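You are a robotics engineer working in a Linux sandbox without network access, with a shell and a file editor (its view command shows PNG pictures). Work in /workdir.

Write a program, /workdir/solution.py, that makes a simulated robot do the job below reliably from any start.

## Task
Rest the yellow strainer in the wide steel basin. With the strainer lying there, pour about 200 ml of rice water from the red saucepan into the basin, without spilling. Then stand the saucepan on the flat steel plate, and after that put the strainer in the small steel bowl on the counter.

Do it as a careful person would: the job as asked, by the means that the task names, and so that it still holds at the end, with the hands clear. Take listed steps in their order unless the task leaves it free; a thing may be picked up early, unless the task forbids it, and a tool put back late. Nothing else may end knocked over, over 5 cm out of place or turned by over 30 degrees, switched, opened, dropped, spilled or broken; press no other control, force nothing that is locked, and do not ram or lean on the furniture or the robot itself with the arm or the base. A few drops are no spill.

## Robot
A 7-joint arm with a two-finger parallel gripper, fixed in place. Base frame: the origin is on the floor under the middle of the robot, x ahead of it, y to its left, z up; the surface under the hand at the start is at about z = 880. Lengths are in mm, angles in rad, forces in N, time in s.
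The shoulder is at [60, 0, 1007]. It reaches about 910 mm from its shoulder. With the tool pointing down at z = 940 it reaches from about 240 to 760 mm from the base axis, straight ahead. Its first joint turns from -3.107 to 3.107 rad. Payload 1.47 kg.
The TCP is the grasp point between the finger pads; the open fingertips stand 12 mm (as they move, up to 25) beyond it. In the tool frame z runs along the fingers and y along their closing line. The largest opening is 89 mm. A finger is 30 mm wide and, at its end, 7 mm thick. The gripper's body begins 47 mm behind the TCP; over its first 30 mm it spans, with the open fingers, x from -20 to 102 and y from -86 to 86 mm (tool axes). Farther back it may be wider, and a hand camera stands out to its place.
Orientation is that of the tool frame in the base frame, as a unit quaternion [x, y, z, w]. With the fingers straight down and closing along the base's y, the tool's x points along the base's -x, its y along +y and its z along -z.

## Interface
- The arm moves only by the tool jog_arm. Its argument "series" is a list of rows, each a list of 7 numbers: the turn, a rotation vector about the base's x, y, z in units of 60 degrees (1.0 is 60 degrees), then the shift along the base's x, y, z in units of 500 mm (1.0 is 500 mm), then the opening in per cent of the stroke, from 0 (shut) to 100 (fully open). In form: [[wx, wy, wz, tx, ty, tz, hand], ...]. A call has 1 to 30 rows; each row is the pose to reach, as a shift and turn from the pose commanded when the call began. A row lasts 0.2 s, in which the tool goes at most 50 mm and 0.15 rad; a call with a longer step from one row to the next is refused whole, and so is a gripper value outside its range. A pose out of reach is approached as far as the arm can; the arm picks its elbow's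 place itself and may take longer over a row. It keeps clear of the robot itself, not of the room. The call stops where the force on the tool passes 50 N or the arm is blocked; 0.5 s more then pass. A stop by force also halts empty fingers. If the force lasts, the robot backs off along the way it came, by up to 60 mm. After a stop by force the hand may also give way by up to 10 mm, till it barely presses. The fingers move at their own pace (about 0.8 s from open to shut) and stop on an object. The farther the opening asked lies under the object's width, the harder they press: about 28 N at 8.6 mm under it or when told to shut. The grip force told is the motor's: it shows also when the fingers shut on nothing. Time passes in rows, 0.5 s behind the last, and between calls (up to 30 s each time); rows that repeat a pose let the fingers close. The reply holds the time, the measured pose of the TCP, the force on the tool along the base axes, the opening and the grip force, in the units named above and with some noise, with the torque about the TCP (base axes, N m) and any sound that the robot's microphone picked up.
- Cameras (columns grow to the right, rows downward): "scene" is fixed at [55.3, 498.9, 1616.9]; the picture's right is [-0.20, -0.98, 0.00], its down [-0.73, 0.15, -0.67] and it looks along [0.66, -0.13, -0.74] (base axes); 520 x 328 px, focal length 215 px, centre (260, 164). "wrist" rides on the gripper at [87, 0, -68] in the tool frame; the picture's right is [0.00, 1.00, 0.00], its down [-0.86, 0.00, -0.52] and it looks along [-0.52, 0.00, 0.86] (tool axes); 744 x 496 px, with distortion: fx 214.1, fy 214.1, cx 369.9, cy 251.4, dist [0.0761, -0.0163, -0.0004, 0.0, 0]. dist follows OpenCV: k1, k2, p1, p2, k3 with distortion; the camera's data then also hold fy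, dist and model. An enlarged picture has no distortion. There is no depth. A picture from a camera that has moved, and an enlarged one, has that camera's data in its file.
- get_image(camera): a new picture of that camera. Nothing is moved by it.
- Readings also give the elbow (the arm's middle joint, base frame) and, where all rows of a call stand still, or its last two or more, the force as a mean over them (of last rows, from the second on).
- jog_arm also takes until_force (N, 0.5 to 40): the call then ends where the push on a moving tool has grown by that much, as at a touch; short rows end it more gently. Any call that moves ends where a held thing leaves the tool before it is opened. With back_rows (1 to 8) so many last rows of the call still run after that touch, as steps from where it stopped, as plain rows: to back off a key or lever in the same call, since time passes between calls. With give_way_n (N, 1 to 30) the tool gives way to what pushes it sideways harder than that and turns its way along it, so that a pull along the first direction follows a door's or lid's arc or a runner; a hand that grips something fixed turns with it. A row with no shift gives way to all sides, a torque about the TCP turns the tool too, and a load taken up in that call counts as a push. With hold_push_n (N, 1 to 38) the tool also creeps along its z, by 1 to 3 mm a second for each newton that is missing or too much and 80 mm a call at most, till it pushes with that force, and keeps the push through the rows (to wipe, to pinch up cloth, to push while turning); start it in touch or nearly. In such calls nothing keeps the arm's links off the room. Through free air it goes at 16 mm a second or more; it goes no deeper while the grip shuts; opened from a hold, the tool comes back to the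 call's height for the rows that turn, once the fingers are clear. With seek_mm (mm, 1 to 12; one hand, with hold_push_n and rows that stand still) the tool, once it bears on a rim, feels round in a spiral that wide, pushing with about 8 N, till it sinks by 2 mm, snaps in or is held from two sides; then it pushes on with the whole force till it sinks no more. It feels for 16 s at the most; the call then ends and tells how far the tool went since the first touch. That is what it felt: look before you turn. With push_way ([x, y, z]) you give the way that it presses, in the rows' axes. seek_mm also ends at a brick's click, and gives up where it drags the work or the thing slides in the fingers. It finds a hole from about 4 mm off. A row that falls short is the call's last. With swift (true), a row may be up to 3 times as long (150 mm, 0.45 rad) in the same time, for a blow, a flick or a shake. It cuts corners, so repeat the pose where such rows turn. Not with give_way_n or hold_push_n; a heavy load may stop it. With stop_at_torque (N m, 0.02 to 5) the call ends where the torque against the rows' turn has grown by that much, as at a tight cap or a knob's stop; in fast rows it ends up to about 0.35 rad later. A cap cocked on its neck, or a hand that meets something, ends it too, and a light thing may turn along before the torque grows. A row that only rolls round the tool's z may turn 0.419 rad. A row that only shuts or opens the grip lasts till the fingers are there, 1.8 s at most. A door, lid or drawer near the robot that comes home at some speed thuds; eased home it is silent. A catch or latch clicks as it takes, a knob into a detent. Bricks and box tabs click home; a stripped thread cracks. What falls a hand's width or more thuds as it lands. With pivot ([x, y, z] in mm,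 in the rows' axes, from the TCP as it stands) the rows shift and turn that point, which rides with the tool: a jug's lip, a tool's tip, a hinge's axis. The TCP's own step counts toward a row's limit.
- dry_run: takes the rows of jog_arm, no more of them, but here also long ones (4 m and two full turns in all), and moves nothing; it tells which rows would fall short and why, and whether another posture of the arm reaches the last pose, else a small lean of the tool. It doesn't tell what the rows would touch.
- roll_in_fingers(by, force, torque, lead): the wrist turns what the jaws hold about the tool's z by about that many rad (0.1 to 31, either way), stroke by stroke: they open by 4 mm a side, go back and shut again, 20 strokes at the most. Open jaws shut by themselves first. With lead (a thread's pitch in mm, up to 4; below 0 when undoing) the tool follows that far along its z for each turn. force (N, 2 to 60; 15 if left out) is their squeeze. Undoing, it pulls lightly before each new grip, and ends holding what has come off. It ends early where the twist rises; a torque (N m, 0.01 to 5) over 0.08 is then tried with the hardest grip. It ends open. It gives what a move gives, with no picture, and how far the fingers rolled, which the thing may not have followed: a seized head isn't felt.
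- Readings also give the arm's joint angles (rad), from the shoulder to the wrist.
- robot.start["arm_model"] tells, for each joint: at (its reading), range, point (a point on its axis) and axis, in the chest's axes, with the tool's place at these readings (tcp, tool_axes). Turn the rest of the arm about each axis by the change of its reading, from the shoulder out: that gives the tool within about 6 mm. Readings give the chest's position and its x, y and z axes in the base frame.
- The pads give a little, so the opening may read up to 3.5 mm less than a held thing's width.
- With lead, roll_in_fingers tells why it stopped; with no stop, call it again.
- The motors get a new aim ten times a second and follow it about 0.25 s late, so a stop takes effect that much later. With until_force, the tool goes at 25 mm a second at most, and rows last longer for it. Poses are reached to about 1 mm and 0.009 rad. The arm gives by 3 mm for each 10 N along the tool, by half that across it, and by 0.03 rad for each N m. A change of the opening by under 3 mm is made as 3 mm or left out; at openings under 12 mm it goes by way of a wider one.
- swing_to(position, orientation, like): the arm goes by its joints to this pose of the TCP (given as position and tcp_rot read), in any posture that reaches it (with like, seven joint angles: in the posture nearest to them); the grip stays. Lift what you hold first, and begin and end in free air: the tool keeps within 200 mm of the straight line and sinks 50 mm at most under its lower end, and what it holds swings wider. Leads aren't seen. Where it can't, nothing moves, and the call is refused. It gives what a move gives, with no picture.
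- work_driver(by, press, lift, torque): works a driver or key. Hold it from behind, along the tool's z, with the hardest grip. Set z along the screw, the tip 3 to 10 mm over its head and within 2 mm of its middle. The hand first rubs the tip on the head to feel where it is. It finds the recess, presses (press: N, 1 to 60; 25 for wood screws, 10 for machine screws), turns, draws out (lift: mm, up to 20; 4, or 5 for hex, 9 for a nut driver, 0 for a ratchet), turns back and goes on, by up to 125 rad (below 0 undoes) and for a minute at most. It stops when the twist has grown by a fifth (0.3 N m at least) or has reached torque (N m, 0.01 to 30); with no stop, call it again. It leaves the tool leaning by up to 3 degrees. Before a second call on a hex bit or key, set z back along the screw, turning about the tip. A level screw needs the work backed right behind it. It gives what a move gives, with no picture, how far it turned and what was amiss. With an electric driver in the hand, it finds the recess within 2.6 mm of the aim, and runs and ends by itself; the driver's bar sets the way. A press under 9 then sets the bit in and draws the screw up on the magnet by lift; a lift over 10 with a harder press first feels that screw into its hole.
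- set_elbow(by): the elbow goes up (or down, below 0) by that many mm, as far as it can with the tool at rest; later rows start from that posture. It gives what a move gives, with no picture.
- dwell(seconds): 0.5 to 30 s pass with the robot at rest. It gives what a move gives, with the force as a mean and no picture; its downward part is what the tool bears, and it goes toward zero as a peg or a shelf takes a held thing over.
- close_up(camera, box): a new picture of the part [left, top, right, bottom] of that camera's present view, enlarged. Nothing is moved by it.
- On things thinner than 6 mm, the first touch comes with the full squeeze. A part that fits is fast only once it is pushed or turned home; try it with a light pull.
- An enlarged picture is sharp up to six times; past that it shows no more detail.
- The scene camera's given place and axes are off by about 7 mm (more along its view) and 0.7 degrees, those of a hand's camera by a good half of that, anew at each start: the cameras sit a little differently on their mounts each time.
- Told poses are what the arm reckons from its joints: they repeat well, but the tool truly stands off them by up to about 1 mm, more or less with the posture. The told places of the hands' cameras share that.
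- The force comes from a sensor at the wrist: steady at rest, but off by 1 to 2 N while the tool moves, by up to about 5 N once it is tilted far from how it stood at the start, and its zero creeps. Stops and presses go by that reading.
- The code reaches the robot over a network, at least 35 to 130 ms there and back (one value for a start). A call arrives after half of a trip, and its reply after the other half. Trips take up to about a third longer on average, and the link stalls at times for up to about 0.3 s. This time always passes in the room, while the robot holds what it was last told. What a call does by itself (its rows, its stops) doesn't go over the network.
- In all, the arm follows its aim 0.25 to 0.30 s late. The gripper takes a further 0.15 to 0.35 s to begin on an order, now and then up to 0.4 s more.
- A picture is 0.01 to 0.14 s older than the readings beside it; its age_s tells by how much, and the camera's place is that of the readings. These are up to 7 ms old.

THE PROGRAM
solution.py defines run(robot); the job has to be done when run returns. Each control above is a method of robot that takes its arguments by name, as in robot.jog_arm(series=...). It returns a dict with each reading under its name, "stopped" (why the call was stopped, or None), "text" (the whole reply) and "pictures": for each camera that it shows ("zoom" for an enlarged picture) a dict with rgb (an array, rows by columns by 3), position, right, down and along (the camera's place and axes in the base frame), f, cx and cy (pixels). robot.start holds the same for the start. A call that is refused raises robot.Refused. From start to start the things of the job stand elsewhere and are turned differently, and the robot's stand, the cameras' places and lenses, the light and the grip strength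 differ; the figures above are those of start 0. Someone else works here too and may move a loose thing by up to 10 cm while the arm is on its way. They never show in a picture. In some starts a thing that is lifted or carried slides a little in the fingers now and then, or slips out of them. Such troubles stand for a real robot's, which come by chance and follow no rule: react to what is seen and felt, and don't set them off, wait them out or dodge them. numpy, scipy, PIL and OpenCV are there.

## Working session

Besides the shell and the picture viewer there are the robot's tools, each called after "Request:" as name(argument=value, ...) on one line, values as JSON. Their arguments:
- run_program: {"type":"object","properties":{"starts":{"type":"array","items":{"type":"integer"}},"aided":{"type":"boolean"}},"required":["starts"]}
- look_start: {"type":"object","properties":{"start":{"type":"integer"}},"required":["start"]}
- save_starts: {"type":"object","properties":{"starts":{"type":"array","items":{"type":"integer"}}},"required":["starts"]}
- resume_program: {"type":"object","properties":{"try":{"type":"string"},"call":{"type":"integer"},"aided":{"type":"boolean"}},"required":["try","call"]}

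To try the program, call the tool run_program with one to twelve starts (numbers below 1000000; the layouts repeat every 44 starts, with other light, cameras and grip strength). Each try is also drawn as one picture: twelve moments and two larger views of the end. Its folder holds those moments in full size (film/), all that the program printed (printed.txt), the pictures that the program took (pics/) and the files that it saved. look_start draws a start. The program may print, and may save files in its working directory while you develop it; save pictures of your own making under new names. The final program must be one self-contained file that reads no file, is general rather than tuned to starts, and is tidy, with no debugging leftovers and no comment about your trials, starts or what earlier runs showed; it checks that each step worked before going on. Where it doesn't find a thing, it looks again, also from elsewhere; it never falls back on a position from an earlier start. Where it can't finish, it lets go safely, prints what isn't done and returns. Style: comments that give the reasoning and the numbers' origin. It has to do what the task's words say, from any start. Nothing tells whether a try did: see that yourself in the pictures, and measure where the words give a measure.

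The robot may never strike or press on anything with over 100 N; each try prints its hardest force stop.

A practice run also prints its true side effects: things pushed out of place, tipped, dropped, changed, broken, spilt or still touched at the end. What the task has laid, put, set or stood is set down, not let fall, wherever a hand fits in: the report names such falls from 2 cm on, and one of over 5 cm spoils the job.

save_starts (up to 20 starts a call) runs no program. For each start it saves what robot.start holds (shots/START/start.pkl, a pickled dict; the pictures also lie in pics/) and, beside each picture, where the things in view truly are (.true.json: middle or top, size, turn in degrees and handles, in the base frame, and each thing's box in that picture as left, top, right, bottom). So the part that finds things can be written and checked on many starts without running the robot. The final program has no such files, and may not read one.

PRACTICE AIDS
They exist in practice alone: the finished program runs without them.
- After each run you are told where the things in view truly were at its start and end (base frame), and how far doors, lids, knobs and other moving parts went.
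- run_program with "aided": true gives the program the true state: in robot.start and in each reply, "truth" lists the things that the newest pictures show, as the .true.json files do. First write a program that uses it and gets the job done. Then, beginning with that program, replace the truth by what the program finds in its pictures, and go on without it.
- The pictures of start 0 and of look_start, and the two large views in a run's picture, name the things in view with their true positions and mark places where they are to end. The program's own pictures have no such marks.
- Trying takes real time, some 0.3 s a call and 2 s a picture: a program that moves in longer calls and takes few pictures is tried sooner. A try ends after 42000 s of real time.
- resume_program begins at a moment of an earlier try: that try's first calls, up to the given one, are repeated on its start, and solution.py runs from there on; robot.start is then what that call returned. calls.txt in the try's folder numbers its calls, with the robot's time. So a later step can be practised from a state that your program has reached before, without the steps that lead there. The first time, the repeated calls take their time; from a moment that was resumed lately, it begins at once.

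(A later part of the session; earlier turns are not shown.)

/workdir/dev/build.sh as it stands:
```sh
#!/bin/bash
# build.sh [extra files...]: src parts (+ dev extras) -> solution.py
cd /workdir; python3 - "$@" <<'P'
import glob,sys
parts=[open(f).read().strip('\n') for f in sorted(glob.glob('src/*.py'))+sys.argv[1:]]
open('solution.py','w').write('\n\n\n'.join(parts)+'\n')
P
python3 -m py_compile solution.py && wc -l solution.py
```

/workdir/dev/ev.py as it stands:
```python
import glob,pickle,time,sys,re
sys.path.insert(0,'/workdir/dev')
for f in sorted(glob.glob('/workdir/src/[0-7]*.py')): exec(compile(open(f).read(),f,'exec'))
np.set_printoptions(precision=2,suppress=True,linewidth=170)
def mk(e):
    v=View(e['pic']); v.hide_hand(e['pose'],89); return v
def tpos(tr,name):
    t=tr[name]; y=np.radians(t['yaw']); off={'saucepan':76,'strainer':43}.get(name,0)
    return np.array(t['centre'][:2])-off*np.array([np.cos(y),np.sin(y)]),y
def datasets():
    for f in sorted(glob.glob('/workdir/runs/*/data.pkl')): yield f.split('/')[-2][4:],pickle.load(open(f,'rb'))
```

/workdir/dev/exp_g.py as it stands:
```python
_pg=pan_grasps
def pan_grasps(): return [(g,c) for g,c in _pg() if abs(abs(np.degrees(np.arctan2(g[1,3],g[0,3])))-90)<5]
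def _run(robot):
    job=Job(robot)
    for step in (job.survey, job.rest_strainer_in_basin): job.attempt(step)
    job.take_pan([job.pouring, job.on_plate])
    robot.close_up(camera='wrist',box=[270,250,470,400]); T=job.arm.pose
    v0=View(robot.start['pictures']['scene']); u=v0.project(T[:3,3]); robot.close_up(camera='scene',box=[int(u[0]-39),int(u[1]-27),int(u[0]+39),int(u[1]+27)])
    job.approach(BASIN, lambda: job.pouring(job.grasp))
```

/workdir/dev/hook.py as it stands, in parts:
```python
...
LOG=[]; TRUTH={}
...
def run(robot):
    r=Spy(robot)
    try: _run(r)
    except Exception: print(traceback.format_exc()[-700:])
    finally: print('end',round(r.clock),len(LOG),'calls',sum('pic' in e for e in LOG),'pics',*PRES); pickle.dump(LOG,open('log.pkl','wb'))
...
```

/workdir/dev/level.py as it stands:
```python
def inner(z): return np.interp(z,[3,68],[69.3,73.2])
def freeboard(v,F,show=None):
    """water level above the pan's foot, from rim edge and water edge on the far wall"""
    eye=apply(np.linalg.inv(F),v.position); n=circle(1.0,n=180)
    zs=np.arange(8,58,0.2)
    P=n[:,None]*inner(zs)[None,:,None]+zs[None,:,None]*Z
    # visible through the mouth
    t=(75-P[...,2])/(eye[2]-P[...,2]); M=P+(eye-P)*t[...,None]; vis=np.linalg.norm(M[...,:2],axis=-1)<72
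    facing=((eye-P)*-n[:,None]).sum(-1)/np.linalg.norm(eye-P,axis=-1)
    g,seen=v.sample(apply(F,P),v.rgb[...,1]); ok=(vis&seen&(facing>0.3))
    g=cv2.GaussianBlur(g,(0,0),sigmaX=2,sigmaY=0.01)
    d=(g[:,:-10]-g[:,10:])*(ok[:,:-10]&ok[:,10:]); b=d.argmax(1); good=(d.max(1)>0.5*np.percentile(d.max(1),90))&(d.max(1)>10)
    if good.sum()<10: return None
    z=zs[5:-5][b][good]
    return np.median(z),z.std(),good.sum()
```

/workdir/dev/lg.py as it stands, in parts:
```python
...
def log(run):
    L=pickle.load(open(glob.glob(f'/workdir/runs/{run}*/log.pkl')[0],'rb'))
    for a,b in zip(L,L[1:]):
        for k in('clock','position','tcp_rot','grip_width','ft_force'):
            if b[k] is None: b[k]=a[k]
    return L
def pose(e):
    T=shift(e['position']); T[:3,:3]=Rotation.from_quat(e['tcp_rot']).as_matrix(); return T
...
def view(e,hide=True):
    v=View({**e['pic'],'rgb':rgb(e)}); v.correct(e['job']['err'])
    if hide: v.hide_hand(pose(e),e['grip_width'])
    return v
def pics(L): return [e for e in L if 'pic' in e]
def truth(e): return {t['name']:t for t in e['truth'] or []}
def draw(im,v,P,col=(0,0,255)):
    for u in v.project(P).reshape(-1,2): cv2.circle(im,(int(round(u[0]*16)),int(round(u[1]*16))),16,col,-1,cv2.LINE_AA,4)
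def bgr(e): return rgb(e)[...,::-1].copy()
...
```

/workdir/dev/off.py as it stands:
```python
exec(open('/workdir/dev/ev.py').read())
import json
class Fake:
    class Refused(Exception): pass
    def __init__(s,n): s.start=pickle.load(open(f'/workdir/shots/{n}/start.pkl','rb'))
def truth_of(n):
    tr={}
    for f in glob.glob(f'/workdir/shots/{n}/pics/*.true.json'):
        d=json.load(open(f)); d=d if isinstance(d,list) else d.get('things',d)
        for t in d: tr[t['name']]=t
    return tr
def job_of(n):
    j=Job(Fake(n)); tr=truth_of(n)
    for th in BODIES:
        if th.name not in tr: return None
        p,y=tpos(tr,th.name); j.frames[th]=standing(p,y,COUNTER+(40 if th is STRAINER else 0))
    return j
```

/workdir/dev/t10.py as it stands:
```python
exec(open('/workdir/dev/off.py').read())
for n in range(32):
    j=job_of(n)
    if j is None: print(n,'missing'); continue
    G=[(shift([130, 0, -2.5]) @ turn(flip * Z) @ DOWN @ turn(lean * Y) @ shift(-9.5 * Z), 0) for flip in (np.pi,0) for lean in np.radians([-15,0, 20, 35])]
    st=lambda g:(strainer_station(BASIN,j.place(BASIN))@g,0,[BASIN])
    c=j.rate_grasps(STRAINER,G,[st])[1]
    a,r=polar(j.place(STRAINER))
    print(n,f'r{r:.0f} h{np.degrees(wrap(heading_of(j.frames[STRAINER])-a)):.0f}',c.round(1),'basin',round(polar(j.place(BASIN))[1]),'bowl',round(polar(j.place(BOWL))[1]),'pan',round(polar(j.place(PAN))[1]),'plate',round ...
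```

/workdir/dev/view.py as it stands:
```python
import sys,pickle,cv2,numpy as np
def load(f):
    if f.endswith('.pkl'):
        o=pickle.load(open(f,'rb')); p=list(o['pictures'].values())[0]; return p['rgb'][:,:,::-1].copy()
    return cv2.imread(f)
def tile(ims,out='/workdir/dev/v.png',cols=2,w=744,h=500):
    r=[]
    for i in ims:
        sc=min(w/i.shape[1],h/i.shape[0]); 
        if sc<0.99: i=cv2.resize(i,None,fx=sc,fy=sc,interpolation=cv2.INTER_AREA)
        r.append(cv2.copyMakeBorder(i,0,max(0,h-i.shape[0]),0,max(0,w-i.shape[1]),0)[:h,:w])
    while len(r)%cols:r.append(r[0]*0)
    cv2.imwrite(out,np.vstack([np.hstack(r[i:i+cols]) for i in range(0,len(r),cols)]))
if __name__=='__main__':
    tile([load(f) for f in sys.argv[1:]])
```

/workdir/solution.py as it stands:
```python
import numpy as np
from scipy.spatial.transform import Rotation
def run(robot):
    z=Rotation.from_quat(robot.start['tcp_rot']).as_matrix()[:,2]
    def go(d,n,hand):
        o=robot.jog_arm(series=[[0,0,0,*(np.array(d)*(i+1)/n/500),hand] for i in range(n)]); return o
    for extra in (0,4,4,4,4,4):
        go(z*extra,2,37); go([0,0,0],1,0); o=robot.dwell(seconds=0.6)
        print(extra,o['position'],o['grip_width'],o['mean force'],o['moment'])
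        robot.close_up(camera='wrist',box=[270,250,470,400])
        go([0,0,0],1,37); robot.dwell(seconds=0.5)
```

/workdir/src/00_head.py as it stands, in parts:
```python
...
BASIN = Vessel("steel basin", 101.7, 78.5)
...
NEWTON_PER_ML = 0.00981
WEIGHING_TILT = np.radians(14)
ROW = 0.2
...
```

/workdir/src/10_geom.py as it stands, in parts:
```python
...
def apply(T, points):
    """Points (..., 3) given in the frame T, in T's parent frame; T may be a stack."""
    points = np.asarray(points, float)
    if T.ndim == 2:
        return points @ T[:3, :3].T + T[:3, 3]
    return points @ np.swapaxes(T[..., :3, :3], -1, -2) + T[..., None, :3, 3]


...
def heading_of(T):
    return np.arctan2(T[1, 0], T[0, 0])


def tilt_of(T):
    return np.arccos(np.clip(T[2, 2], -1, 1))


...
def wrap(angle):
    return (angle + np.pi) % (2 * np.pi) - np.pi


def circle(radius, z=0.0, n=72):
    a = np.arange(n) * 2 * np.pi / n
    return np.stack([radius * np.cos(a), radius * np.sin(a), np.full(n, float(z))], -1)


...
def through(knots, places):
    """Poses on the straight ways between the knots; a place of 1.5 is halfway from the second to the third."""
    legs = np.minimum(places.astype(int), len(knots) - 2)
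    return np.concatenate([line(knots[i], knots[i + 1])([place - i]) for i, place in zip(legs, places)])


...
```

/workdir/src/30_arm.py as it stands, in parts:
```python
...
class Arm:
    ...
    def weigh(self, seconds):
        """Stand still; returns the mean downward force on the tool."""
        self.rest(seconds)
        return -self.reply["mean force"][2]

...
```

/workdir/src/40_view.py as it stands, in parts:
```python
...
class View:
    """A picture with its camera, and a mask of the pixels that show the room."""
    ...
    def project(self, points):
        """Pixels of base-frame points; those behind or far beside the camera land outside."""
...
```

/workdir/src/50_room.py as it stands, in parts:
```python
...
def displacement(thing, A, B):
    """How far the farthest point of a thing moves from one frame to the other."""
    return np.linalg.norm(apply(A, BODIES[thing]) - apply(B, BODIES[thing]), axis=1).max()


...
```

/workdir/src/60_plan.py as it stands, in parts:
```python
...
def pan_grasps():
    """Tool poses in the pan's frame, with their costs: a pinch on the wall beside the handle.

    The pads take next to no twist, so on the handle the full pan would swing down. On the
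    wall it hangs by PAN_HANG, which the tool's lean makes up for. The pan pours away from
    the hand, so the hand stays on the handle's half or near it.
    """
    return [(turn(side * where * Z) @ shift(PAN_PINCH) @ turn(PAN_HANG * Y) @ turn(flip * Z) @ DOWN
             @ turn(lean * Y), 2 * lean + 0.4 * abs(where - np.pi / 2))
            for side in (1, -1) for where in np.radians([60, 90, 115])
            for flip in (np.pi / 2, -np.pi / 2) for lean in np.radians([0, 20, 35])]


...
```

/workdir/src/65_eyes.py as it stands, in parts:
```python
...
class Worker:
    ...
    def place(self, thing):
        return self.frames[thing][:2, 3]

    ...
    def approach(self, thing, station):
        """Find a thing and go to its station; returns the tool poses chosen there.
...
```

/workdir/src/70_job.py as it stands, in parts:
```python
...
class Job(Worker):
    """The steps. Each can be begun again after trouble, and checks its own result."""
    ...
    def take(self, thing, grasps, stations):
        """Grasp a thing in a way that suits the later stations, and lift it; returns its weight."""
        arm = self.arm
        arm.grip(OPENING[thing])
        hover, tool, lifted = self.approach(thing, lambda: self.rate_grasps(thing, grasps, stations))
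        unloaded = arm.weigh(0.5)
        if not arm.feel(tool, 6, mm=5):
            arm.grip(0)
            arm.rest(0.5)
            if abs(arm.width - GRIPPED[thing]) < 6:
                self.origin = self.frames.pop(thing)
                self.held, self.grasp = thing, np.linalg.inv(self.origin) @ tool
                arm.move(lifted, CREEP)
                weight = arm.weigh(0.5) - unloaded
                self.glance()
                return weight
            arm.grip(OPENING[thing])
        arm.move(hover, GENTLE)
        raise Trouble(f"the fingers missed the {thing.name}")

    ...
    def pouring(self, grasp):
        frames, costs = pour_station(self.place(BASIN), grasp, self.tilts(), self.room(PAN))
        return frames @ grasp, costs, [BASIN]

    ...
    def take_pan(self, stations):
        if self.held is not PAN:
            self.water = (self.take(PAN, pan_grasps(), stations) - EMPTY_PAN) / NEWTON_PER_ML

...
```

```bash
cd /workdir
sed -i 's/^PAN_PINCH = .*/PAN_PINCH = [72.0, 0.0, 48.0]/; s/^PAN_HANG = .*/PAN_HANG = np.radians(4)/; s/^GRIPPED = .*/GRIPPED = {STRAINER: 25.0, PAN: 5.2}/' src/00_head.py
sed -i 's/for flip in (np.pi \/ 2, -np.pi \/ 2) for lean in np.radians(\[0, 20, 35\])/for flip in (np.pi \/ 2, -np.pi \/ 2) for lean in np.radians([0, 15, 27])/' src/60_plan.py
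sed -i 's/if abs(arm.width - GRIPPED\[thing\]) < 6:/if abs(arm.width - GRIPPED[thing]) < 3.5:/' src/70_job.py
cat > dev/exp_flow.py <<'E'
def zoom_at(robot,p,h=24):
    v0=View(robot.start['pictures']['scene']); u=v0.project(p)
    try: robot.close_up(camera='scene',box=[int(u[0]-1.6*h*1.2),int(u[1]-h*1.2),int(u[0]+1.6*h*1.2),int(u[1]+h*1.2)])
    except robot.Refused: pass
def _pour(self):
    arm=self.arm
    self.take_pan([self.pouring, self.on_plate])
    self.tilts=lambda: np.r_[0,np.linspace(WEIGHING_TILT,np.radians(44),5)]
    tools, tilts = self.approach(BASIN, lambda: self.pouring(self.grasp)), self.tilts()
    def tilt(begin, end, rate, hold=0):
        rows = int(np.ceil(np.degrees(abs(end - begin)) / rate / ROW))
        angles = np.r_[np.full(round(hold / ROW), begin), np.linspace(begin, end, max(rows, 1) + 1)[1:]]
        arm.run(through(tools, np.interp(angles, tilts, np.arange(len(tilts)))))
    def check():
        w=arm.weigh(2)
        for k in range(2): self.robot.get_image(camera='wrist'); LOG[-1]['tag']='check'
        return w
    tilt(0,WEIGHING_TILT,8); w0=w=check(); b=np.radians(24); out=[]
    for a in (33,37):
        a=np.radians(a); tilt(WEIGHING_TILT,b,8); tilt(b,a,2); b=a-0.07
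        zoom_at(self.robot,np.r_[self.place(BASIN),970]); LOG[-1]['tag']='stream'
        tilt(a,WEIGHING_TILT,10,1.6); w=check(); out.append(round((w0-w)/NEWTON_PER_ML))
    print('cum',out,'lip z',[round(apply(t@np.linalg.inv(self.grasp),circle(80.5,75))[:,2].min()) for t in tools])
    self.poured=(w0-w)/NEWTON_PER_ML
    tilt(WEIGHING_TILT,0,8)
Job.pour=_pour
E
dev/build.sh dev/hook.py dev/exp_flow.py
```

```text
1605 solution.py
```

Request:
run_program(starts=[6,0,1,7], aided=true)

```text
start 6: the program ran to its end; ended at 244 s after 145 calls; force stops 0; side effects: saucepan is still touched; picture: runs/022_start6/film.png
truly, at the start (base frame, mm): strainer middle [330.0, -619.0, 900.0], turned -88.0 degrees; steel basin middle [480.0, -191.0, 919.0], turned 157.0 degrees; saucepan middle [508.0, 54.0, 922.0], turned 176.0 degrees; steel plate middle [376.0, 403.0, 890.0], turned -172.0 degrees; steel bowl middle [842.0, 37.0, 906.0], turned 114.0 degrees
truly, at the end (base frame, mm): strainer middle [456.0, -138.0, 928.0], turned 108.0 degrees; steel basin middle [473.0, -194.0, 919.0], turned 159.0 degrees; saucepan middle [512.0, 62.0, 941.0], turned 177.0 degrees; steel plate middle [376.0, 403.0, 890.0], turned -172.0 degrees; steel bowl middle [842.0, 37.0, 906.0], turned 114.0 degrees; top drawer unit drawer middle [502.0, -175.0, 755.0], slid to 0.0 (shut 0.0, open 475.0); second drawer unit drawer middle [502.0, -175.0, 605.0], slid to 0.0 (shut 0.0, open 475.0); funnel middle [965.0, -200.0, 921.0], turned -50.0 degrees
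truly, parts that move: ceramic hot plate heat dial turns from 210 (shut) to 0 (open) degrees: 210 at the start, 210 to 210 on the way, 210 at the end; top drawer unit drawer slides from 0 (shut) to 475 (open) mm: 0 at the start, 0 to 0 on the way, 0 at the end; second drawer unit drawer slides from 0 (shut) to 475 (open) mm: 0 at the start, 0 to 0 on the way, 0 at the end
   50 took strainer phi-0 lean[  0. -20.] w25.2 0.09N g27.9
  105 slid saucepan [0. 4. 5.] 6deg
  105 took saucepan phi90 lean[-2. -2.] w5.2 8.18N g27.5
cum [160, 204] lip z [1067, 1039, 1017, 1011, 1005, 996]
  166 slid saucepan [-0.  4.  3.] 2deg
  TROUBLE the saucepan met something on the way down
  TROUBLE the saucepan met something on the way down
  TROUBLE the saucepan met something on the way down
  TROUBLE the saucepan met something on the way down
  TROUBLE the saucepan met something on the way down
e 1564, in run
    try: _run(r)
         ~~~~^^^
  File "solution.py", line 1496, in run
    job.attempt(step)
    ~~~~~~~~~~~^^^^^^
  File "solution.py", line 1490, in attempt
    raise last
  File "solution.py", line 1484, in attempt
    self.empty_hand()
    ~~~~~~~~~~~~~~~^^
  File "solution.py", line 1473, in empty_hand
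    self.set_down(self.go(set_down_station(self.origin[None], 90) @ self.grasp, 0.0, below)[1])
    ~~~~~~~~~~~~~^^^^^^^^^^^^^^^^^^^^^^^^^^^^^^^^^^^^^^^^^^^^^^^^^^^^^^^^^^^^^^^^^^^^^^^^^^^^^^
  File "solution.py", line 1336, in set_down
    raise Trouble(f"the {self.held.name} met something on the way down")
<run_path>.Trouble: the saucepan met something on the way down

end 244 125 calls 33 pics str0.8 bas- sau1.2 bas1.0 pla1.0 pla1.0 pla1.0 pla1.0 pla1.0

start 0: the program ran to its end; ended at 237 s after 150 calls; force stops 0; side effects: none; picture: runs/022_start0/film.png
truly, at the start (base frame, mm): strainer middle [392.0, -404.0, 900.0], turned 110.0 degrees; steel basin middle [420.0, -96.0, 919.0], turned 165.0 degrees; saucepan middle [742.0, 85.0, 922.0], turned -15.0 degrees; steel plate middle [533.0, 353.0, 890.0], turned 82.0 degrees; steel bowl middle [664.0, -235.0, 906.0], turned -175.0 degrees
truly, at the end (base frame, mm): strainer middle [666.0, -204.0, 917.0], turned 91.0 degrees; steel basin middle [420.0, -96.0, 919.0], turned 165.0 degrees; saucepan middle [533.0, 279.0, 926.0], turned -88.0 degrees; steel plate middle [533.0, 353.0, 890.0], turned 82.0 degrees; steel bowl middle [664.0, -235.0, 906.0], turned -175.0 degrees; steel tumbler middle [785.0, -285.0, 928.0], turned -90.0 degrees; spray button middle [810.0, -435.0, 1039.0], slid to -0.0 (shut 0.0, open 6.0); spray head middle [810.0, -435.0, 957.0], turned -90.0 degrees; teaspoon middle [580.0, -475.0, 887.0], turned 7.0 degrees; spray bottle middle [810.0, -435.0, 947.0], turned -90.0 degrees; funnel middle [915.0, -200.0, 921.0], turned -50.0 degrees; jar lid middle [980.0, -305.0, 982.0], turned -90.0 degrees; comb middle [600.0, -545.0, 882.0], turned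 -4.0 degrees
truly, parts that move: top drawer unit drawer slides from 0 (shut) to 475 (open) mm: 0 at the start, 0 to 0 on the way, 0 at the end; second drawer unit drawer slides from 0 (shut) to 475 (open) mm: 0 at the start, 0 to 0 on the way, 0 at the end; kitchen scale tare button slides from 0 (shut) to 2 (open) mm: -0 at the start, -0 to -0 on the way, -0 at the end; spray button slides from 0 (shut) to 6 (open) mm: -0 at the start, -0 to -0 on the way, -0 at the end
   48 took strainer phi-0 lean[ -0. -20.] w25.2 0.29N g27.9
   96 slid saucepan [ 1.  1. -4.] 2deg
   96 took saucepan phi-115 lean[-3.  2.] w4.7 8.13N g27.0
  112 slid saucepan [-1. -1.  1.] 2deg
  117 slid saucepan [ 1.  2. -5.] 3deg
cum [72, 137] lip z [1068, 1039, 1020, 1011, 1005, 996]
  162 slid saucepan [-1. -3.  5.] 2deg
  208 took strainer phi0 lean[ -0. -35.] w25.2 0.27N g27.8
LEVEL L0 ? L1 27.8~0.4/47 weighed 137
end 236 130 calls 37 pics str0.9 bas1.0 sau1.3 bas1.0 bas1.0 pla1.0 pla1.0 str0.9 bow1.0

start 1: the program ran to its end; ended at 316 s after 188 calls; force stops 0; side effects: spare bowl was pushed out of place; saucepan is still touched; picture: runs/022_start1/film.png
truly, at the start (base frame, mm): strainer middle [520.0, -71.0, 900.0], turned -47.0 degrees; steel basin middle [378.0, 160.0, 919.0], turned -66.0 degrees; saucepan middle [361.0, 541.0, 922.0], turned 53.0 degrees; steel plate middle [232.0, 761.0, 890.0], turned -116.0 degrees; steel bowl middle [496.0, 374.0, 906.0], turned -27.0 degrees
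truly, at the end (base frame, mm): strainer middle [426.0, 166.0, 923.0], turned 95.0 degrees; steel basin middle [449.0, 141.0, 919.0], turned -111.0 degrees; saucepan middle [343.0, 563.0, 940.0], turned 61.0 degrees; steel plate middle [232.0, 761.0, 890.0], turned -116.0 degrees; steel bowl middle [496.0, 374.0, 906.0], turned -27.0 degrees
truly, parts that move: top drawer unit drawer slides from 0 (shut) to 475 (open) mm: 0 at the start, 0 to 0 on the way, 0 at the end; kitchen scale tare button slides from 0 (shut) to 2 (open) mm: -0 at the start, -0 to -0 on the way, -0 at the end
   54 took strainer phi0 lean[ 0. -0.] w25.3 0.06N g28.1
  104 slid saucepan [-0. -4.  2.] 2deg
  104 took saucepan phi-90 lean[  2. -15.] w5.9 8.52N g28.0
  110 slid saucepan [-0. -4.  8.] 2deg
  116 slid saucepan [ -0.   2. -13.] 1deg
  118 slid saucepan [-1.  1. -6.] 7deg
  120 slid saucepan [-0. -0.  7.] 9deg
  121 slid saucepan [ 0. -3.  5.] 4deg
  123 slid saucepan [-0. -2.  7.] 2deg
  TROUBLE things won't keep still by the steel basin
  130 slid saucepan [ -0.   3. -12.] 2deg
  137 slid saucepan [-1. -2. -1.] 7deg
  139 slid saucepan [-1. -4. 11.] 6deg
  141 slid saucepan [ 0. -0.  4.] 3deg
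  143 slid saucepan [ -0.   2. -11.] 0deg
cum [-19, 148] lip z [1068, 1040, 1019, 1009, 1004, 998]
  197 slid saucepan [-0. -2.  5.] 6deg
  TROUBLE a move ended early (fell short)
  TROUBLE a move ended early (fell short)
  TROUBLE the saucepan met something on the way down
  275 slid saucepan [  0.   2. -14.] 10deg
  284 slid saucepan [ -1.   4. -15.] 7deg
  288 slid saucepan [ 0. -5.  5.] 2deg
  TROUBLE the saucepan met something on the way down
  TROUBLE the saucepan met something on the way down
e 1564, in run
    try: _run(r)
         ~~~~^^^
  File "solution.py", line 1496, in run
    job.attempt(step)
    ~~~~~~~~~~~^^^^^^
  File "solution.py", line 1490, in attempt
    raise last
  File "solution.py", line 1484, in attempt
    self.empty_hand()
    ~~~~~~~~~~~~~~~^^
  File "solution.py", line 1473, in empty_hand
    self.set_down(self.go(set_down_station(self.origin[None], 90) @ self.grasp, 0.0, below)[1])
    ~~~~~~~~~~~~~^^^^^^^^^^^^^^^^^^^^^^^^^^^^^^^^^^^^^^^^^^^^^^^^^^^^^^^^^^^^^^^^^^^^^^^^^^^^^^
  File "solution.py", line 1336, in set_down
    raise Trouble(f"the {self.held.name} met something on the way down")
<run_path>.Trouble: the saucepan met something on the way down

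end 316 157 calls 42 pics str0.9 bas1.0 sau0.6 bas- bas- bas- bas- bas- bas- bas- bas- bas- bas- pla0.9 pla0.9 pla0.9 pla1.0 pla0.9

start 7: the program ran to its end; ended at 259 s after 161 calls; force stops 0; side effects: none; picture: runs/022_start7/film.png
truly, at the start (base frame, mm): strainer middle [303.0, -497.0, 900.0], turned -37.0 degrees; steel basin middle [341.0, -154.0, 919.0], turned -31.0 degrees; saucepan middle [719.0, 286.0, 922.0], turned 99.0 degrees; steel plate middle [399.0, 298.0, 890.0], turned 58.0 degrees; steel bowl middle [749.0, 4.0, 906.0], turned 109.0 degrees
truly, at the end (base frame, mm): strainer middle [364.0, -132.0, 924.0], turned 45.0 degrees; steel basin middle [341.0, -154.0, 919.0], turned -31.0 degrees; saucepan middle [324.0, 301.0, 926.0], turned 178.0 degrees; steel plate middle [399.0, 298.0, 890.0], turned 58.0 degrees; steel bowl middle [749.0, 4.0, 906.0], turned 109.0 degrees
truly, parts that move: dial turns from 0 (shut) to 355 (open) degrees: 0 at the start, 0 to 0 on the way, 0 at the end; top drawer unit drawer slides from 0 (shut) to 475 (open) mm: 0 at the start, 0 to 0 on the way, 0 at the end; second drawer unit drawer slides from 0 (shut) to 475 (open) mm: 0 at the start, 0 to 0 on the way, 0 at the end
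   50 took strainer phi0 lean[-0. -0.] w25.1 0.26N g27.0
  107 took saucepan phi115 lean[2. 1.] w4.9 8.20N g25.6
  119 slid saucepan [-2.  4.  6.] 3deg
  126 slid saucepan [ 2. -2. -9.] 4deg
cum [93, 153] lip z [1067, 1039, 1020, 1011, 1005, 997]
  176 slid saucepan [-0.  1.  4.] 1deg
  193 loc ucepan [397. 294. 884.] h175 t0 err 6 -3 t0
  TROUBLE there is no clear way within reach
  TROUBLE there is no clear way within reach
  TROUBLE there is no clear way within reach
  TROUBLE there is no clear way within reach
  TROUBLE there is no clear way within reach
approach(thing, lambda: self.rate_grasps(thing, grasps, stations))
                          ~~~~~~~~~~~~~^^^^^^^^^^^^^^^^^^^^^^^^^^^^^^^^^^^^^^^^^^^^^^^^^^^^^^^^^^
  File "solution.py", line 1271, in approach
    tools, grasp = self.go(*station()), self.grasp
                   ~~~~~~~^^^^^^^^^^^^
  File "solution.py", line 1126, in go
    return tools[self.planner.go(tools, costs, body, self.room(), GENTLE if self.held is PAN else BRISK)]
                 ~~~~~~~~~~~~~~~^^^^^^^^^^^^^^^^^^^^^^^^^^^^^^^^^^^^^^^^^^^^^^^^^^^^^^^^^^^^^^^^^^^^^^^^
  File "solution.py", line 1086, in go
    raise Trouble("there is no clear way within reach")
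<run_path>.Trouble: there is no clear way within reach

end 259 142 calls 44 pics str0.8 bas- sau1.3 bas1.0 bas1.0 pla1.0
```

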